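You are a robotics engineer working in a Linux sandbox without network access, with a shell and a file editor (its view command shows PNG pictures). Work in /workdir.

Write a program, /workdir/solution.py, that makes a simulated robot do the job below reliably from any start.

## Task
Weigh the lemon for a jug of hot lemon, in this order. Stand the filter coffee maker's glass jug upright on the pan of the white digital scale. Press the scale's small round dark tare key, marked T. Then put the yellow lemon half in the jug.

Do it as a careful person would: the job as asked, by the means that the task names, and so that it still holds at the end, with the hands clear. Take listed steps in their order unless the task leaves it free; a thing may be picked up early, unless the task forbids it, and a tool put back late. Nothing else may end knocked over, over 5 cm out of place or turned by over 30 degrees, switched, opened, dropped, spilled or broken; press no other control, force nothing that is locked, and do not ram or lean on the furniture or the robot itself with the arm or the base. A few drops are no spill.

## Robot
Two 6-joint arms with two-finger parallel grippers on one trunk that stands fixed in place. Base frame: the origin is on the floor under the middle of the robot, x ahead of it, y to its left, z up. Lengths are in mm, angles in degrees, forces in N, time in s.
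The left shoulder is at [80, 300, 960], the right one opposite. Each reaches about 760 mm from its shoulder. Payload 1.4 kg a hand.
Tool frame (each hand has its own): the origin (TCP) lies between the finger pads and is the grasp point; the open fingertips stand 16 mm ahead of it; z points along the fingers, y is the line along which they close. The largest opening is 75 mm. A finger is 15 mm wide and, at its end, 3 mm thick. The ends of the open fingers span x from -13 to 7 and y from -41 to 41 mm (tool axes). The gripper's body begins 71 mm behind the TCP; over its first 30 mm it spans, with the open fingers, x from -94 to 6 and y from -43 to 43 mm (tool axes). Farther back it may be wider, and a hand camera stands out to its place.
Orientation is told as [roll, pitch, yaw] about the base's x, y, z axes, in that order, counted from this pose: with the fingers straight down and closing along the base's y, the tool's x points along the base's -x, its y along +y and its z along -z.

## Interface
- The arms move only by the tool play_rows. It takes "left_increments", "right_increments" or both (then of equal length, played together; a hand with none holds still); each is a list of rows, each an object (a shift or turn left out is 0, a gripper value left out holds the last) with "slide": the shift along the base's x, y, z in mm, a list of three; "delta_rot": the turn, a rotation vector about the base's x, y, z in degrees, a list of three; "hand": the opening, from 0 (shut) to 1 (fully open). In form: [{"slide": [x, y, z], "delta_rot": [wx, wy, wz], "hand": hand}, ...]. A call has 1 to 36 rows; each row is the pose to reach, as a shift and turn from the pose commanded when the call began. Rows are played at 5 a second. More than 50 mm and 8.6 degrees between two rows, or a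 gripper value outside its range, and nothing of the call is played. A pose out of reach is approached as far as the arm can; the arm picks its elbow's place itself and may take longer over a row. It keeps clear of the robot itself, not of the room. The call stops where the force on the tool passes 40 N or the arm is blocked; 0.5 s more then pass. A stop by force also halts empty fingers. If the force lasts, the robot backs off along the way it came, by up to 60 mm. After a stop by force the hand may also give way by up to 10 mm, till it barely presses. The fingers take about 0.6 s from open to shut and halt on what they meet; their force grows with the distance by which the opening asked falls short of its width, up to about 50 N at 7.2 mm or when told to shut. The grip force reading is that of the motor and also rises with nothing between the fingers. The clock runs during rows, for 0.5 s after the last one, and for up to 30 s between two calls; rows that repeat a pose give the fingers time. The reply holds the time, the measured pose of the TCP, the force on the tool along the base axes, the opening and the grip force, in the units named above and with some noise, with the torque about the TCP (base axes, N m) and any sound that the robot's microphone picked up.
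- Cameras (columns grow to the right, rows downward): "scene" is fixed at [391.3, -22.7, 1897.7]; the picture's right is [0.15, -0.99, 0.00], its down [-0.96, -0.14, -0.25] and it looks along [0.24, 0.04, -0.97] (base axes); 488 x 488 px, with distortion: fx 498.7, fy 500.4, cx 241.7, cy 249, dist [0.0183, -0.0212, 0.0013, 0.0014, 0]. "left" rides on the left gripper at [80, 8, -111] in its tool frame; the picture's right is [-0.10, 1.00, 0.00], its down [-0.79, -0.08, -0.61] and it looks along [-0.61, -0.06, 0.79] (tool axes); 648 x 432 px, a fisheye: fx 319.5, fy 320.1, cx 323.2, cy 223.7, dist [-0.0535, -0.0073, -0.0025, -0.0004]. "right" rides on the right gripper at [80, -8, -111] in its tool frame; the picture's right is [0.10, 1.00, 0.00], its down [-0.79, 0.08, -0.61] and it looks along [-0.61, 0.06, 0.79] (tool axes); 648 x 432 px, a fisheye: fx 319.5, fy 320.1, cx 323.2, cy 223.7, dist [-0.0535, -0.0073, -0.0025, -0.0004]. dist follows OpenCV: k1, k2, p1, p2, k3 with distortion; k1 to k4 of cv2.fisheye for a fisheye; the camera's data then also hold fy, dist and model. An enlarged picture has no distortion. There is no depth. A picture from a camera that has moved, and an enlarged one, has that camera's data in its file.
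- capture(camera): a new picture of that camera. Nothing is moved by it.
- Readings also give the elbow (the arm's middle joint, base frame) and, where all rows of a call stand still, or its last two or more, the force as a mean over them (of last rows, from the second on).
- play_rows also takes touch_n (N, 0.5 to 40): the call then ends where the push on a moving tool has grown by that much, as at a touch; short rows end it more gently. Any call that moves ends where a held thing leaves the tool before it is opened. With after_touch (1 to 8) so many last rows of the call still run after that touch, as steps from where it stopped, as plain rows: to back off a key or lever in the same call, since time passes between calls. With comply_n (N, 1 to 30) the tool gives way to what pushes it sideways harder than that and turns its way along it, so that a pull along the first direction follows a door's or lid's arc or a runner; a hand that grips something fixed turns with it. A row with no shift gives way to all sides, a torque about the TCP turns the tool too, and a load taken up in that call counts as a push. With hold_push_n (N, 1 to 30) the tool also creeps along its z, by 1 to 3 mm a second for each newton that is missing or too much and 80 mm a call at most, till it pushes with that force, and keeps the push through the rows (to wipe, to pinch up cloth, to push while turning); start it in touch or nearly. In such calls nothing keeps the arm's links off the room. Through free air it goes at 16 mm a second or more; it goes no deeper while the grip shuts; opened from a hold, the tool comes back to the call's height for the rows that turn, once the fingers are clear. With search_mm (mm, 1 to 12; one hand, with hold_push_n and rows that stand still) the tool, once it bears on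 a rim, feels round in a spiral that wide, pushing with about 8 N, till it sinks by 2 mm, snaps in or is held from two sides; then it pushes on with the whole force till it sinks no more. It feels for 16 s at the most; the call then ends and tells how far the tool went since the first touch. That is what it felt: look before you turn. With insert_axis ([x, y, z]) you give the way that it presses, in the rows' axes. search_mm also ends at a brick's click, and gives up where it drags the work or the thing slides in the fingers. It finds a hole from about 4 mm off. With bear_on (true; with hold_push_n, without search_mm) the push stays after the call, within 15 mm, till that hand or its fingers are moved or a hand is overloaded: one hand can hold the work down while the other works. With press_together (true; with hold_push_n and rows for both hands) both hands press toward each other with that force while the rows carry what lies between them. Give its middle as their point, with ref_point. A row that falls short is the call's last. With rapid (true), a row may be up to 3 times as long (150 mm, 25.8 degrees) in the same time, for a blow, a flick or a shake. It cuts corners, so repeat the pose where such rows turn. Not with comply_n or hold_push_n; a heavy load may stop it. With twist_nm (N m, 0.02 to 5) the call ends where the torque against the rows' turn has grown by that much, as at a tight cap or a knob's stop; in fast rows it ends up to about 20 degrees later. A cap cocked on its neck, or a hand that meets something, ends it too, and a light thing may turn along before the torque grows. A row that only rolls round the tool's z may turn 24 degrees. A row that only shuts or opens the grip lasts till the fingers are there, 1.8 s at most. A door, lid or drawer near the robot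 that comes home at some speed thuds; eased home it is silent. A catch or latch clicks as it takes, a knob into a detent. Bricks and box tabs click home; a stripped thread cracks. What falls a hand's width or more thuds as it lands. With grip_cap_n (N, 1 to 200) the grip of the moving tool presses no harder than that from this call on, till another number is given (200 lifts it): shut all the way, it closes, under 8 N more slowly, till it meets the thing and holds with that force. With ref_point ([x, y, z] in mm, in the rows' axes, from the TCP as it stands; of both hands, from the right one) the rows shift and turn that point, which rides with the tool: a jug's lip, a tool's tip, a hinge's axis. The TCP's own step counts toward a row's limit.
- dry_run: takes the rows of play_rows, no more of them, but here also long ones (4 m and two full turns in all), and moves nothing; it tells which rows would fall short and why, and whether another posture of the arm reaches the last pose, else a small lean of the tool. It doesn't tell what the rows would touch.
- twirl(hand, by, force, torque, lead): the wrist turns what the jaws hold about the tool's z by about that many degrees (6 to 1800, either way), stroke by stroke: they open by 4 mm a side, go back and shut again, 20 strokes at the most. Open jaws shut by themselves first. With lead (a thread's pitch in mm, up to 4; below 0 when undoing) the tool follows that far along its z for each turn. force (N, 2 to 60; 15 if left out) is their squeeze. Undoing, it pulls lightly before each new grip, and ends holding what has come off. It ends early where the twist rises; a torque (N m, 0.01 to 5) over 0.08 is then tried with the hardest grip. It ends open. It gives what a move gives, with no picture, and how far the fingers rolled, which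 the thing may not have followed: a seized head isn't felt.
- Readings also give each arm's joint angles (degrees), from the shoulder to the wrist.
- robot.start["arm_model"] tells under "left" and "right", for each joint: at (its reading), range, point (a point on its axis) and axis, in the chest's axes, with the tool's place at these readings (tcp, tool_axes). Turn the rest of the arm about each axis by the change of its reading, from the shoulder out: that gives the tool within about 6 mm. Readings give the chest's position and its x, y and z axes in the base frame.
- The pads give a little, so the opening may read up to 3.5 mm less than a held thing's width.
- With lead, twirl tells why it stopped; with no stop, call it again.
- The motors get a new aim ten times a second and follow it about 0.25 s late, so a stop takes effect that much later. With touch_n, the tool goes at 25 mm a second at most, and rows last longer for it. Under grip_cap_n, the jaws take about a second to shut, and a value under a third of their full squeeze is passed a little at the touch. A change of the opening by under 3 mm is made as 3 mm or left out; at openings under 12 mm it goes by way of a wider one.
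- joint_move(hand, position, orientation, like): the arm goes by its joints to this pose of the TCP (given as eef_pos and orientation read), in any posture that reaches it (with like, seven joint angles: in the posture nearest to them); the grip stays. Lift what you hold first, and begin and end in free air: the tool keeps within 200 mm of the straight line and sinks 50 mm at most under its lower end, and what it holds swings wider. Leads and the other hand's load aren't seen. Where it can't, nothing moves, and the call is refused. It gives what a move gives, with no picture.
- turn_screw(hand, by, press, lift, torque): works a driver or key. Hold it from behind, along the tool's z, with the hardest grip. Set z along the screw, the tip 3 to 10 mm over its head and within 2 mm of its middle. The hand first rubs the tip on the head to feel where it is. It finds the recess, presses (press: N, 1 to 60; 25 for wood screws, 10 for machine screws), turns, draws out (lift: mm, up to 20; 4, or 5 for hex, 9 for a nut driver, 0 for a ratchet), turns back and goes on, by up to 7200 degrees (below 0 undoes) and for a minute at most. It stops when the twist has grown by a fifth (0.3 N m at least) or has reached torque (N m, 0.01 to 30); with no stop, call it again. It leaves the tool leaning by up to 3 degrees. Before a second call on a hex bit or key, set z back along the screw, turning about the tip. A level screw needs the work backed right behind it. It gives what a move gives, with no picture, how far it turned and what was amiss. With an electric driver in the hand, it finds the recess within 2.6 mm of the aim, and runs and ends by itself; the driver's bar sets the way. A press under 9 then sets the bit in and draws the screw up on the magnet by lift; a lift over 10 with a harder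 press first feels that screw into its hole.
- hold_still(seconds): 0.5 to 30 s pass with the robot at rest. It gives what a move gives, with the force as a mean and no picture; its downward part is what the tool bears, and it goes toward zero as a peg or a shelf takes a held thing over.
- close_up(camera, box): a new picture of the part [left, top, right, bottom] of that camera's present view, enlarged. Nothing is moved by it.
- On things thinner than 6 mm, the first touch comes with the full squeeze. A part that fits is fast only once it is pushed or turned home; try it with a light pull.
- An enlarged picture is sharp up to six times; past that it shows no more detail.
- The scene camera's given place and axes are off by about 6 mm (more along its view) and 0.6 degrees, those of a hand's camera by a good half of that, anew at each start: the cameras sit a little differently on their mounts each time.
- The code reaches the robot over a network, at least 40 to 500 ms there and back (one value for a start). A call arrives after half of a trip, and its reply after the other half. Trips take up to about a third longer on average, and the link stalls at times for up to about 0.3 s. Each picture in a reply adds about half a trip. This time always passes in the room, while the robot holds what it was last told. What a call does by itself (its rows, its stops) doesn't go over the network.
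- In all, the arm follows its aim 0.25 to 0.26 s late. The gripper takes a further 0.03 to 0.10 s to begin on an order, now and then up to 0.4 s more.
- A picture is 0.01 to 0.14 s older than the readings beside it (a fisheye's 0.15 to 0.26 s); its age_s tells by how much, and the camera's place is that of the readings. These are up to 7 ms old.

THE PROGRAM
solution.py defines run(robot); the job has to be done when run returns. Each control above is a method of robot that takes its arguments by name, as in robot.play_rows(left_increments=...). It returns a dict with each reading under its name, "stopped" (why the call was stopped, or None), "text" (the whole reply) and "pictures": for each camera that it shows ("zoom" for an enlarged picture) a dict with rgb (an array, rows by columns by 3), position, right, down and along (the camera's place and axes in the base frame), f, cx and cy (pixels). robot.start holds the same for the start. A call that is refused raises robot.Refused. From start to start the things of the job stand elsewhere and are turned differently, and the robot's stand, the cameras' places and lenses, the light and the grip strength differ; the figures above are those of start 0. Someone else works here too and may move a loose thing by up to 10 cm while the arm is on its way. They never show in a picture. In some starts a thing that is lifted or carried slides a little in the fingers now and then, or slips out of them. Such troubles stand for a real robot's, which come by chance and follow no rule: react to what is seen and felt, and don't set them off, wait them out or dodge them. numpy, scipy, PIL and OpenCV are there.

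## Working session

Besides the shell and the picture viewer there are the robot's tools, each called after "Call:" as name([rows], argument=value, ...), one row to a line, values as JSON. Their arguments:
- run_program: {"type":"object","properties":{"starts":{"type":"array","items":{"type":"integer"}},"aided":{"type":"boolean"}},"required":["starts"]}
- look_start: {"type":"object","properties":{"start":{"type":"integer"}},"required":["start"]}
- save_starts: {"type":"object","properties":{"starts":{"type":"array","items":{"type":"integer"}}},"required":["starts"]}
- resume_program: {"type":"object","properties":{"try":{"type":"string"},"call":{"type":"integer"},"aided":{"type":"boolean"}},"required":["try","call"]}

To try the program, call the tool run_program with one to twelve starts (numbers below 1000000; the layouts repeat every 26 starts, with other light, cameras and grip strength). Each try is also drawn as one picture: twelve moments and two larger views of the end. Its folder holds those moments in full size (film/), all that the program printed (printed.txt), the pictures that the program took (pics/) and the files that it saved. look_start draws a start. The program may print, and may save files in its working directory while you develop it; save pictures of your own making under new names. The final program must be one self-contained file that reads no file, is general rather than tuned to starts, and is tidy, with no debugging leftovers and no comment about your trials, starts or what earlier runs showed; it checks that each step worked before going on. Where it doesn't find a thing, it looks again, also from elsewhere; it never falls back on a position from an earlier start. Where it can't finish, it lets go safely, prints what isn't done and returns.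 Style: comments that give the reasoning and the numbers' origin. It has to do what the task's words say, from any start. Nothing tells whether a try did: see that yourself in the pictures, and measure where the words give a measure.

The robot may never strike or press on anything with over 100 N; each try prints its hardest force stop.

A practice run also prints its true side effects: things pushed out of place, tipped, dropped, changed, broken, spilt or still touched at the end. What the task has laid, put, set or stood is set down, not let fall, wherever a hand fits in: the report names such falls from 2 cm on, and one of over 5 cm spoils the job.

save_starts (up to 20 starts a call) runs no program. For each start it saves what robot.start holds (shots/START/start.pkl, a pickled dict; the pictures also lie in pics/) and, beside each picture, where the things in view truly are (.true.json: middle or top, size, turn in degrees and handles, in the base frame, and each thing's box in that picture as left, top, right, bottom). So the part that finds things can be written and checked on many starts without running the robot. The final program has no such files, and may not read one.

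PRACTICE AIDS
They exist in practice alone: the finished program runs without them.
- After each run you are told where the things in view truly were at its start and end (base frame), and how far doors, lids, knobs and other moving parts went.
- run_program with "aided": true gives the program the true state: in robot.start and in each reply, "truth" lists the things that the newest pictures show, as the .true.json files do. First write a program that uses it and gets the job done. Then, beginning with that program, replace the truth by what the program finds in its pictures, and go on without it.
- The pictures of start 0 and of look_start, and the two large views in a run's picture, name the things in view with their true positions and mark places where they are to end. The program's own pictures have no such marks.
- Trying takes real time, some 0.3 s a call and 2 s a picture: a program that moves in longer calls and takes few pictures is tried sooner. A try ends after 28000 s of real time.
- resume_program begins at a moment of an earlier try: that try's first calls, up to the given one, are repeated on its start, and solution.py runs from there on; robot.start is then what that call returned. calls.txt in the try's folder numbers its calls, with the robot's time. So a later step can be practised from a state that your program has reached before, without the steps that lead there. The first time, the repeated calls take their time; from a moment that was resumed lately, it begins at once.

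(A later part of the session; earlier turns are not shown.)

Call:
run_program(starts=[3,6,8,12,13,16,18,19,20,22,25,27], aided=true)

```text
start 3: the program ran to its end; ended at 33 s after 26 calls; force stops 0; side effects: none; picture: runs/010_start3/film.png
truly, at the start (base frame, mm): coffee jug middle [690.0, 251.0, 892.0], turned -168.0 degrees; kitchen scale pan top [628.0, -190.0, 808.0], turned -90.0 degrees; kitchen scale tare button middle [524.0, -245.0, 809.0], slid to -0.0 (shut 0.0, open 2.0); lemon half middle [710.0, -395.0, 803.0], turned 178.0 degrees; kitchen scale middle [610.0, -190.0, 799.0], turned -90.0 degrees; coffee maker switch middle [664.0, 336.0, 814.0], turned to 0.0 degrees (shut 0.0, open 50.0); corner cupboard second drawer middle [593.0, -250.0, 678.0], slid to 0.0 (shut 0.0, open 266.0); corner cupboard first drawer middle [593.0, 150.0, 678.0], slid to 0.0 (shut 0.0, open 266.0); coffee filter cone middle [714.0, 256.0, 1023.0], turned -148.0 degrees; filter coffee maker middle [739.0, 216.0, 944.0], turned -148.0 degrees
truly, at the end (base frame, mm): coffee jug middle [690.0, 251.0, 892.0], turned -168.0 degrees; kitchen scale pan top [628.0, -190.0, 808.0], turned -90.0 degrees; kitchen scale tare button middle [524.0, -245.0, 809.0], slid to -0.0 (shut 0.0, open 2.0); lemon half middle [710.0, -395.0, 803.0], turned 178.0 degrees; kitchen scale middle [610.0, -190.0, 799.0], turned -90.0 degrees; corner cupboard second drawer middle [593.0, -250.0, 678.0], slid to 0.0 (shut 0.0, open 266.0); coffee maker switch middle [664.0, 336.0, 814.0], turned to 0.0 degrees (shut 0.0, open 50.0); coffee filter cone middle [714.0, 256.0, 1023.0], turned -148.0 degrees; filter coffee maker middle [739.0, 216.0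, 944.0], turned -148.0 degrees; corner cupboard first drawer middle [593.0, 150.0, 678.0], slid to 0.0 (shut 0.0, open 266.0); mug middle [733.0, 247.0, 1228.0], turned -170.0 degrees; mug middle [733.0, 132.0, 1228.0], turned -170.0 degrees; dish rack middle [670.0, -801.0, 925.0], turned 180.0 degrees; filter coffee maker plug middle [898.0, -20.0, 930.0], turned -90.0 degrees; filter coffee maker cord middle [857.0, 16.0, 817.0]
truly, parts that move: kitchen scale tare button slides from 0 (shut) to 2 (open) mm: -0 at the start, -0 to -0 on the way, -0 at the end; coffee maker switch turns from 0 (shut) to 50 (open) degrees: 0 at the start, 0 to 0 on the way, 0 at the end; corner cupboard second drawer slides from 0 (shut) to 266 (open) mm: 0 at the start, 0 to 0 on the way, 0 at the end; corner cupboard first drawer slides from 0 (shut) to 266 (open) mm: 0 at the start, 0 to 0 on the way, 0 at the end

start 6: the program ran to its end; ended at 31 s after 26 calls; force stops 0; side effects: none; picture: runs/010_start6/film.png
truly, at the start (base frame, mm): coffee jug middle [790.0, 251.0, 892.0], turned -168.0 degrees; kitchen scale pan top [698.0, -100.0, 808.0], turned -90.0 degrees; kitchen scale tare button middle [594.0, -155.0, 809.0], slid to -0.0 (shut 0.0, open 2.0); lemon half middle [603.0, -258.0, 803.0], turned -89.0 degrees; kitchen scale middle [680.0, -100.0, 799.0], turned -90.0 degrees; corner cupboard second drawer middle [693.0, -250.0, 678.0], slid to 0.0 (shut 0.0, open 266.0); coffee maker switch middle [764.0, 336.0, 814.0], turned to 0.0 degrees (shut 0.0, open 50.0); corner cupboard first drawer middle [693.0, 150.0, 678.0], slid to 0.0 (shut 0.0, open 266.0); coffee filter cone middle [814.0, 256.0, 1023.0], turned -148.0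 degrees
truly, at the end (base frame, mm): coffee jug middle [790.0, 251.0, 892.0], turned -168.0 degrees; kitchen scale pan top [698.0, -100.0, 808.0], turned -90.0 degrees; kitchen scale tare button middle [594.0, -155.0, 809.0], slid to -0.0 (shut 0.0, open 2.0); lemon half middle [603.0, -258.0, 803.0], turned -89.0 degrees; kitchen scale middle [680.0, -100.0, 799.0], turned -90.0 degrees; corner cupboard second drawer middle [693.0, -250.0, 678.0], slid to 0.0 (shut 0.0, open 266.0); coffee filter cone middle [814.0, 256.0, 1023.0], turned -148.0 degrees; coffee maker switch middle [764.0, 336.0, 814.0], turned to 0.0 degrees (shut 0.0, open 50.0); corner cupboard first drawer middle [693.0, 150.0, 678.0], slid to 0.0 (shut 0.0, open 266.0); filter coffee maker middle [839.0, 216.0, 944.0], turned -148.0 degrees
truly, parts that move: kitchen scale tare button slides from 0 (shut) to 2 (open) mm: -0 at the start, -0 to -0 on the way, -0 at the end; corner cupboard second drawer slides from 0 (shut) to 266 (open) mm: 0 at the start, 0 to 0 on the way, 0 at the end; coffee maker switch turns from 0 (shut) to 50 (open) degrees: 0 at the start, 0 to 0 on the way, 0 at the end; corner cupboard first drawer slides from 0 (shut) to 266 (open) mm: 0 at the start, 0 to 0 on the way, 0 at the end

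start 8: the program ran to its end; ended at 32 s after 26 calls; force stops 0; side effects: none; picture: runs/010_start8/film.png
truly, at the start (base frame, mm): coffee jug middle [690.0, 251.0, 892.0], turned -168.0 degrees; kitchen scale pan top [678.0, -100.0, 808.0], turned -90.0 degrees; kitchen scale tare button middle [574.0, -155.0, 809.0], slid to -0.0 (shut 0.0, open 2.0); lemon half middle [548.0, -249.0, 803.0], turned 99.0 degrees; coffee maker switch middle [664.0, 336.0, 814.0], turned to 0.0 degrees (shut 0.0, open 50.0); corner cupboard second drawer middle [593.0, -250.0, 678.0], slid to 0.0 (shut 0.0, open 266.0); corner cupboard first drawer middle [593.0, 150.0, 678.0], slid to 0.0 (shut 0.0, open 266.0); kitchen scale middle [660.0, -100.0, 799.0], turned -90.0 degrees; coffee filter cone middle [714.0, 256.0, 1023.0], turned -148.0 degrees; filter coffee maker middle [739.0, 216.0, 944.0], turned -148.0 degrees
truly, at the end (base frame, mm): coffee jug middle [690.0, 251.0, 892.0], turned -168.0 degrees; kitchen scale pan top [678.0, -100.0, 808.0], turned -90.0 degrees; kitchen scale tare button middle [574.0, -155.0, 809.0], slid to -0.0 (shut 0.0, open 2.0); lemon half middle [548.0, -249.0, 803.0], turned 99.0 degrees; corner cupboard second drawer middle [593.0, -250.0, 678.0], slid to 0.0 (shut 0.0, open 266.0); kitchen scale middle [660.0, -100.0, 799.0], turned -90.0 degrees; coffee filter cone middle [714.0, 256.0, 1023.0], turned -148.0 degrees; coffee maker switch middle [664.0, 336.0, 814.0], turned to 0.0 degrees (shut 0.0, open 50.0); filter coffee maker middle [739.0, 216.0, 944.0], turned -148.0 degrees; corner cupboard first drawer middle [593.0, 150.0, 678.0], slid to 0.0 (shut 0.0, open 266.0); mug middle [733.0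, 247.0, 1228.0], turned -170.0 degrees; mug middle [733.0, 132.0, 1228.0], turned -170.0 degrees; filter coffee maker cord middle [857.0, 16.0, 817.0]; filter coffee maker plug middle [898.0, -20.0, 930.0], turned -90.0 degrees; mug middle [733.0, 17.0, 1228.0], turned -170.0 degrees
truly, parts that move: kitchen scale tare button slides from 0 (shut) to 2 (open) mm: -0 at the start, -0 to -0 on the way, -0 at the end; coffee maker switch turns from 0 (shut) to 50 (open) degrees: 0 at the start, 0 to 0 on the way, 0 at the end; corner cupboard second drawer slides from 0 (shut) to 266 (open) mm: 0 at the start, 0 to 0 on the way, 0 at the end; corner cupboard first drawer slides from 0 (shut) to 266 (open) mm: 0 at the start, 0 to 0 on the way, 0 at the end

start 12: the program ran to its end; ended at 35 s after 26 calls; force stops 0; side effects: none; picture: runs/010_start12/film.png
truly, at the start (base frame, mm): coffee jug middle [690.0, 251.0, 892.0], turned -168.0 degrees; kitchen scale pan top [628.0, -42.0, 808.0], turned -90.0 degrees; kitchen scale tare button middle [524.0, -97.0, 809.0], slid to -0.0 (shut 0.0, open 2.0); lemon half middle [711.0, -194.0, 803.0], turned -110.0 degrees; coffee maker switch middle [664.0, 336.0, 814.0], turned to 0.0 degrees (shut 0.0, open 50.0); corner cupboard second drawer middle [593.0, -250.0, 678.0], slid to 0.0 (shut 0.0, open 266.0); corner cupboard first drawer middle [593.0, 150.0, 678.0], slid to 0.0 (shut 0.0, open 266.0); kitchen scale middle [610.0, -42.0, 799.0], turned -90.0 degrees; coffee filter cone middle [714.0, 256.0, 1023.0], turned -148.0 degrees; filter coffee maker middle [739.0, 216.0, 944.0], turned -148.0 degrees
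truly, at the end (base frame, mm): coffee jug middle [690.0, 251.0, 892.0], turned -168.0 degrees; kitchen scale pan top [628.0, -42.0, 808.0], turned -90.0 degrees; kitchen scale tare button middle [524.0, -97.0, 809.0], slid to -0.0 (shut 0.0, open 2.0); lemon half middle [640.0, -184.0, 803.0], turned -111.0 degrees; kitchen scale middle [610.0, -42.0, 799.0], turned -90.0 degrees; corner cupboard second drawer middle [593.0, -250.0, 678.0], slid to 0.0 (shut 0.0, open 266.0); filter coffee maker cord middle [857.0, 16.0, 817.0]; coffee filter cone middle [714.0, 256.0, 1023.0], turned -148.0 degrees; filter coffee maker plug middle [898.0, -20.0, 930.0], turned -90.0 degrees; coffee maker switch middle [664.0, 336.0, 814.0], turned to 0.0 degrees (shut 0.0, open 50.0); filter coffee maker middle [739.0, 216.0, 944.0], turned -148.0 degrees; corner cupboard first drawer middle [593.0, 150.0, 678.0], slid to 0.0 (shut 0.0, open 266.0); mug middle [733.0, 247.0, 1228.0], turned -170.0 degrees; mug middle [733.0, -93.0, 1228.0], turned -170.0 degrees; mug middle [733.0, 132.0, 1228.0], turned -170.0 degrees; mug middle [733.0, 17.0, 1228.0], turned -170.0 degrees
truly, parts that move: kitchen scale tare button slides from 0 (shut) to 2 (open) mm: -0 at the start, -0 to -0 on the way, -0 at the end; coffee maker switch turns from 0 (shut) to 50 (open) degrees: 0 at the start, 0 to 0 on the way, 0 at the end; corner cupboard second drawer slides from 0 (shut) to 266 (open) mm: 0 at the start, 0 to 0 on the way, 0 at the end; corner cupboard first drawer slides from 0 (shut) to 266 (open) mm: 0 at the start, 0 to 0 on the way, 0 at the end

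start 13: the program ran to its end; ended at 30 s after 26 calls; force stops 0; side effects: none; picture: runs/010_start13/film.png
truly, at the start (base frame, mm): coffee jug middle [740.0, 251.0, 892.0], turned -168.0 degrees; kitchen scale pan top [678.0, -129.0, 808.0], turned -90.0 degrees; kitchen scale tare button middle [574.0, -184.0, 809.0], slid to -0.0 (shut 0.0, open 2.0); lemon half middle [643.0, -416.0, 803.0], turned -110.0 degrees; kitchen scale middle [660.0, -129.0, 799.0], turned -90.0 degrees; corner cupboard second drawer middle [643.0, -250.0, 678.0], slid to 0.0 (shut 0.0, open 266.0); coffee maker switch middle [714.0, 336.0, 814.0], turned to 0.0 degrees (shut 0.0, open 50.0); corner cupboard first drawer middle [643.0, 150.0, 678.0], slid to 0.0 (shut 0.0, open 266.0); coffee filter cone middle [764.0, 256.0, 1023.0], turned -148.0 degrees; filter coffee maker middle [789.0, 216.0, 944.0], turned -148.0 degrees
truly, at the end (base frame, mm): coffee jug middle [740.0, 251.0, 892.0], turned -168.0 degrees; kitchen scale pan top [678.0, -129.0, 808.0], turned -90.0 degrees; kitchen scale tare button middle [574.0, -184.0, 809.0], slid to -0.0 (shut 0.0, open 2.0); lemon half middle [643.0, -416.0, 803.0], turned -110.0 degrees; corner cupboard second drawer middle [643.0, -250.0, 678.0], slid to 0.0 (shut 0.0, open 266.0); kitchen scale middle [660.0, -129.0, 799.0], turned -90.0 degrees; coffee filter cone middle [764.0, 256.0, 1023.0], turned -148.0 degrees; coffee maker switch middle [714.0, 336.0, 814.0], turned to 0.0 degrees (shut 0.0, open 50.0); corner cupboard first drawer middle [643.0, 150.0, 678.0], slid to 0.0 (shut 0.0, open 266.0); filter coffee maker middle [789.0, 216.0, 944.0], turned -148.0 degrees; mug middle [783.0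, 247.0, 1228.0], turned -170.0 degrees; dish rack middle [720.0, -801.0, 925.0], turned 180.0 degrees; mug middle [783.0, 132.0, 1228.0], turned -170.0 degrees
truly, parts that move: kitchen scale tare button slides from 0 (shut) to 2 (open) mm: -0 at the start, -0 to -0 on the way, -0 at the end; corner cupboard second drawer slides from 0 (shut) to 266 (open) mm: 0 at the start, 0 to 0 on the way, 0 at the end; coffee maker switch turns from 0 (shut) to 50 (open) degrees: 0 at the start, 0 to 0 on the way, 0 at the end; corner cupboard first drawer slides from 0 (shut) to 266 (open) mm: 0 at the start, 0 to 0 on the way, 0 at the end

start 16: the program ran to its end; ended at 34 s after 26 calls; force stops 0; side effects: none; picture: runs/010_start16/film.png
truly, at the start (base frame, mm): coffee jug middle [740.0, 251.0, 892.0], turned -168.0 degrees; kitchen scale pan top [678.0, -252.0, 808.0], turned -90.0 degrees; kitchen scale tare button middle [574.0, -307.0, 809.0], slid to -0.0 (shut 0.0, open 2.0); lemon half middle [548.0, -414.0, 803.0], turned 74.0 degrees; kitchen scale middle [660.0, -252.0, 799.0], turned -90.0 degrees; corner cupboard second drawer middle [643.0, -250.0, 678.0], slid to 0.0 (shut 0.0, open 266.0); coffee maker switch middle [714.0, 336.0, 814.0], turned to 0.0 degrees (shut 0.0, open 50.0); corner cupboard first drawer middle [643.0, 150.0, 678.0], slid to 0.0 (shut 0.0, open 266.0); coffee filter cone middle [764.0, 256.0, 1023.0], turned -148.0 degrees; filter coffee maker middle [789.0, 216.0, 944.0], turned -148.0 degrees
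truly, at the end (base frame, mm): coffee jug middle [740.0, 251.0, 892.0], turned -168.0 degrees; kitchen scale pan top [678.0, -252.0, 808.0], turned -90.0 degrees; kitchen scale tare button middle [574.0, -307.0, 809.0], slid to -0.0 (shut 0.0, open 2.0); lemon half middle [647.0, -401.0, 803.0], turned 73.0 degrees; kitchen scale middle [660.0, -252.0, 799.0], turned -90.0 degrees; corner cupboard second drawer middle [643.0, -250.0, 678.0], slid to 0.0 (shut 0.0, open 266.0); coffee filter cone middle [764.0, 256.0, 1023.0], turned -148.0 degrees; coffee maker switch middle [714.0, 336.0, 814.0], turned to 0.0 degrees (shut 0.0, open 50.0); corner cupboard first drawer middle [643.0, 150.0, 678.0], slid to 0.0 (shut 0.0, open 266.0); filter coffee maker middle [789.0, 216.0, 944.0], turned -148.0 degrees; mug middle [783.0, 247.0, 1228.0], turned -170.0 degrees; mug middle [783.0, 132.0, 1228.0], turned -170.0 degrees
truly, parts that move: kitchen scale tare button slides from 0 (shut) to 2 (open) mm: -0 at the start, -0 to -0 on the way, -0 at the end; corner cupboard second drawer slides from 0 (shut) to 266 (open) mm: 0 at the start, 0 to 0 on the way, 0 at the end; coffee maker switch turns from 0 (shut) to 50 (open) degrees: 0 at the start, 0 to 0 on the way, 0 at the end; corner cupboard first drawer slides from 0 (shut) to 266 (open) mm: 0 at the start, 0 to 0 on the way, 0 at the end

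start 18: the program ran to its end; ended at 24 s after 21 calls; force stops 0; side effects: none; picture: runs/010_start18/film.png
truly, at the start (base frame, mm): coffee jug middle [740.0, 201.0, 892.0], turned -168.0 degrees; kitchen scale pan top [678.0, -312.0, 808.0], turned -90.0 degrees; kitchen scale tare button middle [574.0, -367.0, 809.0], slid to -0.0 (shut 0.0, open 2.0); lemon half middle [700.0, -477.0, 803.0], turned 17.0 degrees; kitchen scale middle [660.0, -312.0, 799.0], turned -90.0 degrees; corner cupboard second drawer middle [643.0, -300.0, 678.0], slid to 0.0 (shut 0.0, open 266.0); coffee maker switch middle [714.0, 286.0, 814.0], turned to 0.0 degrees (shut 0.0, open 50.0); corner cupboard first drawer middle [643.0, 100.0, 678.0], slid to 0.0 (shut 0.0, open 266.0); coffee filter cone middle [764.0, 206.0, 1023.0], turned -148.0 degrees; filter coffee maker middle [789.0, 166.0, 944.0], turned -148.0 degrees
truly, at the end (base frame, mm): coffee jug middle [740.0, 201.0, 892.0], turned -168.0 degrees; kitchen scale pan top [678.0, -312.0, 808.0], turned -90.0 degrees; kitchen scale tare button middle [574.0, -367.0, 809.0], slid to -0.0 (shut 0.0, open 2.0); lemon half middle [700.0, -477.0, 803.0], turned 17.0 degrees; kitchen scale middle [660.0, -312.0, 799.0], turned -90.0 degrees; corner cupboard second drawer middle [643.0, -300.0, 678.0], slid to 0.0 (shut 0.0, open 266.0); coffee maker switch middle [714.0, 286.0, 814.0], turned to 0.0 degrees (shut 0.0, open 50.0); coffee filter cone middle [764.0, 206.0, 1023.0], turned -148.0 degrees; filter coffee maker middle [789.0, 166.0, 944.0], turned -148.0 degrees; corner cupboard first drawer middle [643.0, 100.0, 678.0], slid to 0.0 (shut 0.0, open 266.0); dish rack middle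 [720.0, -851.0, 925.0], turned 180.0 degrees; mug middle [783.0, 197.0, 1228.0], turned -170.0 degrees
truly, parts that move: kitchen scale tare button slides from 0 (shut) to 2 (open) mm: -0 at the start, -0 to -0 on the way, -0 at the end; corner cupboard second drawer slides from 0 (shut) to 266 (open) mm: 0 at the start, 0 to 0 on the way, 0 at the end; coffee maker switch turns from 0 (shut) to 50 (open) degrees: 0 at the start, 0 to 0 on the way, 0 at the end; corner cupboard first drawer slides from 0 (shut) to 266 (open) mm: 0 at the start, 0 to 0 on the way, 0 at the end

start 19: the program ran to its end; ended at 30 s after 26 calls; force stops 0; side effects: none; picture: runs/010_start19/film.png
truly, at the start (base frame, mm): coffee jug middle [740.0, 251.0, 892.0], turned -168.0 degrees; kitchen scale pan top [614.0, -100.0, 808.0], turned -90.0 degrees; kitchen scale tare button middle [510.0, -155.0, 809.0], slid to -0.0 (shut 0.0, open 2.0); lemon half middle [721.0, -284.0, 803.0], turned 99.0 degrees; kitchen scale middle [596.0, -100.0, 799.0], turned -90.0 degrees; corner cupboard second drawer middle [643.0, -250.0, 678.0], slid to 0.0 (shut 0.0, open 266.0); coffee maker switch middle [714.0, 336.0, 814.0], turned to 0.0 degrees (shut 0.0, open 50.0); corner cupboard first drawer middle [643.0, 150.0, 678.0], slid to 0.0 (shut 0.0, open 266.0); coffee filter cone middle [764.0, 256.0, 1023.0], turned -148.0 degrees; filter coffee maker middle [789.0, 216.0, 944.0], turned -148.0 degrees
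truly, at the end (base frame, mm): coffee jug middle [740.0, 251.0, 892.0], turned -168.0 degrees; kitchen scale pan top [614.0, -100.0, 808.0], turned -90.0 degrees; kitchen scale tare button middle [510.0, -155.0, 809.0], slid to -0.0 (shut 0.0, open 2.0); lemon half middle [721.0, -284.0, 803.0], turned 99.0 degrees; corner cupboard second drawer middle [643.0, -250.0, 678.0], slid to 0.0 (shut 0.0, open 266.0); kitchen scale middle [596.0, -100.0, 799.0], turned -90.0 degrees; coffee filter cone middle [764.0, 256.0, 1023.0], turned -148.0 degrees; coffee maker switch middle [714.0, 336.0, 814.0], turned to 0.0 degrees (shut 0.0, open 50.0); filter coffee maker plug middle [948.0, -20.0, 930.0], turned -90.0 degrees; filter coffee maker cord middle [907.0, 16.0, 817.0]; corner cupboard first drawer middle [643.0, 150.0, 678.0], slid to 0.0 (shut 0.0, open 266.0); filter coffee maker middle [789.0, 216.0, 944.0], turned -148.0 degrees; mug middle [783.0, -93.0, 1228.0], turned -170.0 degrees; mug middle [783.0, 247.0, 1228.0], turned -170.0 degrees; mug middle [783.0, 132.0, 1228.0], turned -170.0 degrees
truly, parts that move: kitchen scale tare button slides from 0 (shut) to 2 (open) mm: -0 at the start, -0 to -0 on the way, -0 at the end; corner cupboard second drawer slides from 0 (shut) to 266 (open) mm: 0 at the start, 0 to 0 on the way, 0 at the end; coffee maker switch turns from 0 (shut) to 50 (open) degrees: 0 at the start, 0 to 0 on the way, 0 at the end; corner cupboard first drawer slides from 0 (shut) to 266 (open) mm: 0 at the start, 0 to 0 on the way, 0 at the end

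start 20: the program ran to its end; ended at 18 s after 21 calls; force stops 0; side effects: none; picture: runs/010_start20/film.png
truly, at the start (base frame, mm): coffee jug middle [740.0, 201.0, 892.0], turned -168.0 degrees; kitchen scale pan top [678.0, -302.0, 808.0], turned -90.0 degrees; kitchen scale tare button middle [574.0, -357.0, 809.0], slid to -0.0 (shut 0.0, open 2.0); lemon half middle [560.0, -447.0, 803.0], turned -170.0 degrees; kitchen scale middle [660.0, -302.0, 799.0], turned -90.0 degrees; corner cupboard second drawer middle [643.0, -300.0, 678.0], slid to 0.0 (shut 0.0, open 266.0); coffee maker switch middle [714.0, 286.0, 814.0], turned to 0.0 degrees (shut 0.0, open 50.0); corner cupboard first drawer middle [643.0, 100.0, 678.0], slid to 0.0 (shut 0.0, open 266.0); coffee filter cone middle [764.0, 206.0, 1023.0], turned -148.0 degrees; filter coffee maker middle [789.0, 166.0, 944.0], turned -148.0 degrees
truly, at the end (base frame, mm): coffee jug middle [740.0, 201.0, 892.0], turned -168.0 degrees; kitchen scale pan top [678.0, -302.0, 808.0], turned -90.0 degrees; kitchen scale tare button middle [574.0, -357.0, 809.0], slid to -0.0 (shut 0.0, open 2.0); lemon half middle [611.0, -462.0, 803.0], turned -171.0 degrees; kitchen scale middle [660.0, -302.0, 799.0], turned -90.0 degrees; corner cupboard second drawer middle [643.0, -300.0, 678.0], slid to 0.0 (shut 0.0, open 266.0); coffee maker switch middle [714.0, 286.0, 814.0], turned to 0.0 degrees (shut 0.0, open 50.0); coffee filter cone middle [764.0, 206.0, 1023.0], turned -148.0 degrees; filter coffee maker middle [789.0, 166.0, 944.0], turned -148.0 degrees; corner cupboard first drawer middle [643.0, 100.0, 678.0], slid to 0.0 (shut 0.0, open 266.0); mug middle [783.0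, 197.0, 1228.0], turned -170.0 degrees
truly, parts that move: kitchen scale tare button slides from 0 (shut) to 2 (open) mm: -0 at the start, -0 to -0 on the way, -0 at the end; corner cupboard second drawer slides from 0 (shut) to 266 (open) mm: 0 at the start, 0 to 0 on the way, 0 at the end; coffee maker switch turns from 0 (shut) to 50 (open) degrees: 0 at the start, 0 to 0 on the way, 0 at the end; corner cupboard first drawer slides from 0 (shut) to 266 (open) mm: 0 at the start, 0 to 0 on the way, 0 at the end

start 22: the program ran to its end; ended at 33 s after 26 calls; force stops 0; side effects: none; picture: runs/010_start22/film.png
truly, at the start (base frame, mm): coffee jug middle [790.0, 251.0, 892.0], turned -168.0 degrees; kitchen scale pan top [728.0, -173.0, 808.0], turned -90.0 degrees; kitchen scale tare button middle [624.0, -228.0, 809.0], slid to -0.0 (shut 0.0, open 2.0); lemon half middle [707.0, -328.0, 803.0], turned -87.0 degrees; kitchen scale middle [710.0, -173.0, 799.0], turned -90.0 degrees; corner cupboard second drawer middle [693.0, -250.0, 678.0], slid to 0.0 (shut 0.0, open 266.0); coffee maker switch middle [764.0, 336.0, 814.0], turned to 0.0 degrees (shut 0.0, open 50.0); corner cupboard first drawer middle [693.0, 150.0, 678.0], slid to 0.0 (shut 0.0, open 266.0); coffee filter cone middle [814.0, 256.0, 1023.0], turned -148.0 degrees
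truly, at the end (base frame, mm): coffee jug middle [790.0, 251.0, 892.0], turned -168.0 degrees; kitchen scale pan top [728.0, -173.0, 808.0], turned -90.0 degrees; kitchen scale tare button middle [624.0, -228.0, 809.0], slid to -0.0 (shut 0.0, open 2.0); lemon half middle [707.0, -328.0, 803.0], turned -87.0 degrees; kitchen scale middle [710.0, -173.0, 799.0], turned -90.0 degrees; corner cupboard second drawer middle [693.0, -250.0, 678.0], slid to 0.0 (shut 0.0, open 266.0); coffee filter cone middle [814.0, 256.0, 1023.0], turned -148.0 degrees; coffee maker switch middle [764.0, 336.0, 814.0], turned to 0.0 degrees (shut 0.0, open 50.0); corner cupboard first drawer middle [693.0, 150.0, 678.0], slid to 0.0 (shut 0.0, open 266.0); filter coffee maker middle [839.0, 216.0, 944.0], turned -148.0 degrees; filter coffee maker cord middle [957.0, 16.0, 817.0]; filter coffee maker plug middle [998.0, -20.0, 930.0], turned -90.0 degrees
truly, parts that move: kitchen scale tare button slides from 0 (shut) to 2 (open) mm: -0 at the start, -0 to -0 on the way, -0 at the end; corner cupboard second drawer slides from 0 (shut) to 266 (open) mm: 0 at the start, 0 to 0 on the way, 0 at the end; coffee maker switch turns from 0 (shut) to 50 (open) degrees: 0 at the start, 0 to 0 on the way, 0 at the end; corner cupboard first drawer slides from 0 (shut) to 266 (open) mm: 0 at the start, 0 to 0 on the way, 0 at the end

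start 25: the program ran to its end; ended at 22 s after 21 calls; force stops 0; side effects: none; picture: runs/010_start25/film.png
truly, at the start (base frame, mm): coffee jug middle [790.0, 201.0, 892.0], turned -168.0 degrees; kitchen scale pan top [728.0, -241.0, 808.0], turned -90.0 degrees; kitchen scale tare button middle [624.0, -296.0, 809.0], slid to -0.0 (shut 0.0, open 2.0); lemon half middle [700.0, -385.0, 803.0], turned -12.0 degrees; kitchen scale middle [710.0, -241.0, 799.0], turned -90.0 degrees; corner cupboard second drawer middle [693.0, -300.0, 678.0], slid to 0.0 (shut 0.0, open 266.0); coffee maker switch middle [764.0, 286.0, 814.0], turned to 0.0 degrees (shut 0.0, open 50.0); corner cupboard first drawer middle [693.0, 100.0, 678.0], slid to 0.0 (shut 0.0, open 266.0); coffee filter cone middle [814.0, 206.0, 1023.0], turned -148.0 degrees
truly, at the end (base frame, mm): coffee jug middle [790.0, 201.0, 892.0], turned -168.0 degrees; kitchen scale pan top [728.0, -241.0, 808.0], turned -90.0 degrees; kitchen scale tare button middle [624.0, -296.0, 809.0], slid to -0.0 (shut 0.0, open 2.0); lemon half middle [700.0, -385.0, 803.0], turned -12.0 degrees; kitchen scale middle [710.0, -241.0, 799.0], turned -90.0 degrees; corner cupboard second drawer middle [693.0, -300.0, 678.0], slid to 0.0 (shut 0.0, open 266.0); coffee maker switch middle [764.0, 286.0, 814.0], turned to 0.0 degrees (shut 0.0, open 50.0); coffee filter cone middle [814.0, 206.0, 1023.0], turned -148.0 degrees; corner cupboard first drawer middle [693.0, 100.0, 678.0], slid to 0.0 (shut 0.0, open 266.0); filter coffee maker middle [839.0, 166.0, 944.0], turned -148.0 degrees; filter coffee maker cord middle [957.0, -34.0, 817.0]; filter coffee maker plug middle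 [998.0, -70.0, 930.0], turned -90.0 degrees
truly, parts that move: kitchen scale tare button slides from 0 (shut) to 2 (open) mm: -0 at the start, -0 to -0 on the way, -0 at the end; corner cupboard second drawer slides from 0 (shut) to 266 (open) mm: 0 at the start, 0 to 0 on the way, 0 at the end; coffee maker switch turns from 0 (shut) to 50 (open) degrees: 0 at the start, 0 to 0 on the way, 0 at the end; corner cupboard first drawer slides from 0 (shut) to 266 (open) mm: 0 at the start, 0 to 0 on the way, 0 at the end

start 27: the program ran to its end; ended at 34 s after 26 calls; force stops 0; side effects: none; picture: runs/010_start27/film.png
truly, at the start (base frame, mm): coffee jug middle [740.0, 251.0, 892.0], turned -168.0 degrees; kitchen scale pan top [606.0, -100.0, 808.0], turned -90.0 degrees; kitchen scale tare button middle [502.0, -155.0, 809.0], slid to -0.0 (shut 0.0, open 2.0); lemon half middle [563.0, -288.0, 803.0], turned -143.0 degrees; kitchen scale middle [588.0, -100.0, 799.0], turned -90.0 degrees; corner cupboard second drawer middle [643.0, -250.0, 678.0], slid to 0.0 (shut 0.0, open 266.0); coffee maker switch middle [714.0, 336.0, 814.0], turned to 0.0 degrees (shut 0.0, open 50.0); corner cupboard first drawer middle [643.0, 150.0, 678.0], slid to 0.0 (shut 0.0, open 266.0); coffee filter cone middle [764.0, 256.0, 1023.0], turned -148.0 degrees; filter coffee maker middle [789.0, 216.0, 944.0], turned -148.0 degrees
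truly, at the end (base frame, mm): coffee jug middle [740.0, 251.0, 892.0], turned -168.0 degrees; kitchen scale pan top [606.0, -100.0, 808.0], turned -90.0 degrees; kitchen scale tare button middle [502.0, -155.0, 809.0], slid to -0.0 (shut 0.0, open 2.0); lemon half middle [563.0, -288.0, 803.0], turned -143.0 degrees; corner cupboard second drawer middle [643.0, -250.0, 678.0], slid to 0.0 (shut 0.0, open 266.0); kitchen scale middle [588.0, -100.0, 799.0], turned -90.0 degrees; coffee maker switch middle [714.0, 336.0, 814.0], turned to 0.0 degrees (shut 0.0, open 50.0); coffee filter cone middle [764.0, 256.0, 1023.0], turned -148.0 degrees; corner cupboard first drawer middle [643.0, 150.0, 678.0], slid to 0.0 (shut 0.0, open 266.0); filter coffee maker middle [789.0, 216.0, 944.0], turned -148.0 degrees; mug middle [783.0, 247.0, 1228.0], turned -170.0 degrees; mug middle [783.0, 132.0, 1228.0], turned -170.0 degrees
truly, parts that move: kitchen scale tare button slides from 0 (shut) to 2 (open) mm: -0 at the start, -0 to -0 on the way, -0 at the end; corner cupboard second drawer slides from 0 (shut) to 266 (open) mm: 0 at the start, 0 to 0 on the way, 0 at the end; coffee maker switch turns from 0 (shut) to 50 (open) degrees: 0 at the start, 0 to 0 on the way, 0 at the end; corner cupboard first drawer slides from 0 (shut) to 266 (open) mm: 0 at the start, 0 to 0 on the way, 0 at the end
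```

```bash
cd /workdir && ls . dev src runs && cat src/a_base.py src/d_arm.py
```

```text
.:
dev
pics
runs
shots
solution.py
src
start0

dev:
a.png
b.png
cam.py
dbg.py
head.py
kin.py
m0.png
m1.py
m12.png
m2.py
m24.png
m3.py
m4.py
m5.py
m6.py
mont.py
ov.py

runs:
002_start1
004_start0
005_start0
006_start0
007_start0
007_start1
007_start2
008_start0
009_start0
010_start12
010_start13
010_start16
010_start18
010_start19
010_start20
010_start22
010_start25
010_start27
010_start3
010_start6
010_start8

src:
a_base.py
d_arm.py
import cv2
import numpy as np
from scipy.spatial.transform import Rotation

UP = np.array([0.0, 0.0, 1.0])
FINGERS_DOWN = np.diag([-1.0, 1.0, -1.0])  # tool axes at orientation [0, 0, 0]


class Unfinished(Exception):
    """A step could not be done; the message says which and why."""


# ---------------------------------------------------------------- geometry

def turn(vector):
    """Rotation matrix of a rotation vector in degrees."""
    return cv2.Rodrigues(np.radians(np.asarray(vector, float)))[0]


def turn_vector(matrix):
    return Rotation.from_matrix(matrix).as_rotvec(degrees=True)


def unit(v):
    return v / (np.linalg.norm(v, axis=-1, keepdims=True) + 1e-12)


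def level(heading):
    """Horizontal unit vector(s) of a heading in degrees."""
    a = np.radians(heading)
    return np.stack([np.cos(a), np.sin(a), 0 * a], -1)


def heading_of(v):
    return float(np.degrees(np.arctan2(v[1], v[0])))


def wrap(angle):
    return (angle + 180) % 360 - 180


def apart(a, b):
    """Horizontal distance of two points."""
    return float(np.hypot(a[0] - b[0], a[1] - b[1]))


def tool_axes(heading, lean):
    """Fingers leaning from straight down toward a heading, jaws level."""
    return turn(heading * UP) @ turn([0, -lean, 0]) @ FINGERS_DOWN


class Pose:
    """Place and axes (columns) of a thing or a tool in the base frame."""

    def __init__(self, place, axes):
        self.place, self.axes = np.array(place, float), np.array(axes, float)

    @classmethod
    def upright(cls, place, heading):
        return cls(place, turn(heading * UP))

    def to_base(self, points):
        return self.place + np.asarray(points, float) @ self.axes.T

    def to_own(self, points):
        return (np.asarray(points, float) - self.place) @ self.axes

    def shifted(self, shift):
        return Pose(self.place + shift, self.axes)

    def carrying(self, inner):
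        """Base pose of something whose pose is given in this frame."""
        return Pose(self.to_base(inner.place), self.axes @ inner.axes)

    def inverse(self):
        return Pose(-self.place @ self.axes, self.axes.T)

    @property
    def heading(self):
        return heading_of(self.axes[:, 0])

    @property
    def tilt(self):
        return float(np.degrees(np.arccos(np.clip(self.axes[2, 2], -1, 1))))


# ---------------------------------------------------------------- the arms

class Interrupted(Exception):
    """The robot ended a move early: a force stop, or a held thing left the hand."""


class Arm:
    """One arm, driven so that it comes to rest where it is asked to.

    The joints are springs with dry friction, so each one trails its command by
    a fixed angle and gives under a load. Both are added to the command.
    """

    JOINTS = [0, 1, 3, 4, 5, 6]  # the third of the seven readings is a dummy
    # Measured as command minus reading after free moves, shoulder to wrist.
    TRAIL = np.array([0.2, 0.65, 0.47, 0.43, 0.32, 0.28])  # degrees
    STIFFNESS = np.array([80.0, 80.0, 80.0, 10.0, 10.0, 10.0])  # N m / rad
    ELBOW_STRAIGHT = 18.0  # the arm is stretched at 14; nearer, it loses a direction

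    def __init__(self, robot, side):
        self.robot, self.side, self.reading = robot, side, robot.start
        model = robot.start["arm_model"][side]
        chest = Pose(robot.start["chest position"], np.transpose(robot.start["chest axes"]))
        pick = lambda key: np.array(model[key], float)[self.JOINTS]
        self.zero, self.limits = pick("at"), pick("range")
        self.limits[2, 0] = self.ELBOW_STRAIGHT - 3
        self.pivots, self.spindles = chest.to_base(pick("point")), unit(pick("axis") @ chest.axes.T)
        tool = Rotation.from_matrix(np.transpose(model["tool_axes"])).as_matrix()
        self.zero_pose = chest.carrying(Pose(model["tcp"], tool))
        self.command = None  # pose last commanded; None while it isn't known
        self.trail = np.zeros(6)  # friction share of that command
        self.skew = np.eye(3)  # true tool axes in the read ones, from pictures
        self.mount = np.zeros(3)  # true less given camera place, in the tool frame
        self.load = None  # (force on the tool, where it acts in the tool frame)

    # -- kinematics

    def forward(self, joints):
        """Tool pose, and its Jacobian in mm and degrees per degree."""
        axes, shift, pivots, spindles = np.eye(3), np.zeros(3), [], []
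        for pivot, spindle, angle in zip(self.pivots, self.spindles, joints - self.zero):
            pivots.append(axes @ pivot + shift)
            spindles.append(axes @ spindle)
            axes = axes @ turn(spindle * angle)
            shift = pivots[-1] - axes @ pivot
        pose = Pose(shift, axes).carrying(self.zero_pose)
        sweep = np.radians(np.cross(spindles, pose.place - pivots))
        return pose, np.hstack([sweep, spindles]).T

    def solve(self, pose, joints):
        """Joint angles nearest to a read-frame pose, and by how many mm they miss it."""
        weight = np.array([1, 1, 1, 3, 3, 3.0])  # a degree counts as 3 mm
        for _ in range(40):
            now, jacobian = self.forward(joints)
            miss = weight * np.r_[pose.place - now.place, turn_vector(pose.axes @ now.axes.T)]
            if np.linalg.norm(miss) < 0.02:
                break
            jacobian = weight[:, None] * jacobian
            step = np.linalg.solve(jacobian.T @ jacobian + 0.01 * np.eye(6), jacobian.T @ miss)
            joints = np.clip(joints + step / max(1, np.abs(step).max() / 15), *self.limits.T)
        return joints, np.linalg.norm(miss)

    def as_read(self, pose):
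        return Pose(pose.place, pose.axes @ self.skew.T)

    def reaches(self, pose, spare=0.0):
        """Whether the pose can be taken, and also one that lies `spare` mm farther out."""
        outward = spare * level(self.bearing(pose.place))
        joints, miss = self.solve(self.as_read(pose.shifted(outward)), self.zero)
        room = np.minimum(joints - self.limits[:, 0], self.limits[:, 1] - joints)
        return miss < 0.5 and room.min() > 3

    def bearing(self, place):
        """Heading from the shoulder to a place: the one that reaches farthest."""
        return heading_of(place - self.pivots[0])

    # -- readings

    def read(self, name):
        return np.array(self.reading[f"{self.side}_{name}"], float)

    @property
    def read_pose(self):
        axes = Rotation.from_euler("xyz", self.read("orientation"), degrees=True).as_matrix()
        return Pose(self.read("eef_pos"), axes @ FINGERS_DOWN)

    @property
    def pose(self):
        read = self.read_pose
        return Pose(read.place, read.axes @ self.skew)

    @property
    def joints(self):
        return self.solve(self.read_pose, self.read("joint angles")[self.JOINTS])[0]

    @property
    def opening(self):
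        return float(self.read("grip_width"))

    # -- motion

    def go_by_joints(self, pose):
        """The one call with an absolute aim; rows count from that aim afterwards."""
        pose = self.as_read(pose)
        angles = Rotation.from_matrix(pose.axes @ FINGERS_DOWN).as_euler("xyz", degrees=True)
        self.reading = self.robot.joint_move(
            hand=self.side, position=pose.place.tolist(), orientation=angles.tolist())
        self.command, self.trail = pose, np.zeros(6)

    def play(self, commands, opening=None, **options):
        """Command these read-frame poses, one row each."""
        for first in range(0, len(commands), 36):
            rows = []
            for pose in commands[first:first + 36]:
                rows.append({"slide": (pose.place - self.command.place).tolist(),
                             "delta_rot": turn_vector(pose.axes @ self.command.axes.T).tolist()})
                if opening is not None:
                    rows[-1]["hand"] = opening / FULL_OPENING
            self.reading = self.robot.play_rows(**{f"{self.side}_increments": rows}, **options)
            self.command = pose
            if self.reading["stopped"] or "out of reach" in self.reading["text"]:
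                self.command = None
                raise Interrupted(self.reading["stopped"] or "a pose was out of reach")

    def take_command(self):
        """After an early end the command isn't known: set it to where the arm is."""
        if self.command is None:
            self.go_by_joints(self.pose)

    def commanded(self, joints, push=None):
        """The command under which the arm rests at these joint angles."""
        pose, jacobian = self.forward(joints)
        wrench = np.zeros(6)
        for force, where in filter(None, [self.load, push]):
            wrench += np.r_[force, np.cross(pose.axes @ where, force) / 1000]
        torque = np.degrees(jacobian[:3]).T @ wrench[:3] / 1000 + jacobian[3:].T @ wrench[3:]
        give = np.degrees(torque / self.STIFFNESS)
        return self.forward(np.clip(joints + self.trail - give, *self.limits.T))[0]

    def move(self, *poses, speed=120.0, opening=None):
        """Go through the poses on straight lines, at so many mm a second."""
        self.take_command()
        start, joints, commands = self.read_pose, self.joints, []
        anchor = joints.copy()  # where each joint last changed its trail
        for goal in map(self.as_read, poses):
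            shift, swing = goal.place - start.place, turn_vector(goal.axes @ start.axes.T)
            # Five rows a second; 5 degrees a row leaves room for the trail under 8.6.
            count = int(max(np.linalg.norm(shift) / (speed / 5), np.linalg.norm(swing) / 5)) + 1
            for part in np.arange(1, count + 1) / count:
                joints, miss = self.solve(
                    Pose(start.place + part * shift, turn(part * swing) @ start.axes), joints)
                moved = np.abs(joints - anchor) > 0.08
                self.trail[moved] = (np.sign(joints - anchor) * self.TRAIL)[moved]
                anchor[moved] = joints[moved]
                commands.append(self.commanded(joints))
            start = goal
        self.play(commands + commands[-1:], opening)

    def settle(self, pose, within=2.0):
        """Take out what the model of friction and load has left over."""
        for _ in range(3):
            if np.linalg.norm(pose.place - self.pose.place) < within:
                break
            joints = self.joints
            lack = self.solve(self.as_read(pose), joints)[0] - joints
            trail = np.where(np.abs(lack) > 0.08, np.sign(lack) * self.TRAIL, self.trail)
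            aim = self.solve(self.command, joints)[0] + lack + trail - self.trail
            self.trail = trail
            self.play([self.forward(np.clip(aim, *self.limits.T))[0]] * 2)

    def push_down(self, force, where):
        """Bear straight down with a point of the tool, from the present pose."""
        joints = self.joints
        self.trail = self.TRAIL * np.sign(
            self.solve(self.read_pose.shifted(-2 * UP), joints)[0] - joints)
        steps = np.arange(2.0, force + 1.9, 2.0).clip(max=force)
        commands = [self.commanded(joints, (f * UP, where)) for f in steps]
        self.play(commands + commands[-1:])

    def grip(self, opening, force=None):
        self.take_command()
        options = {} if force is None else {"grip_cap_n": force}
        self.play([self.command] * 3, opening, **options)
```

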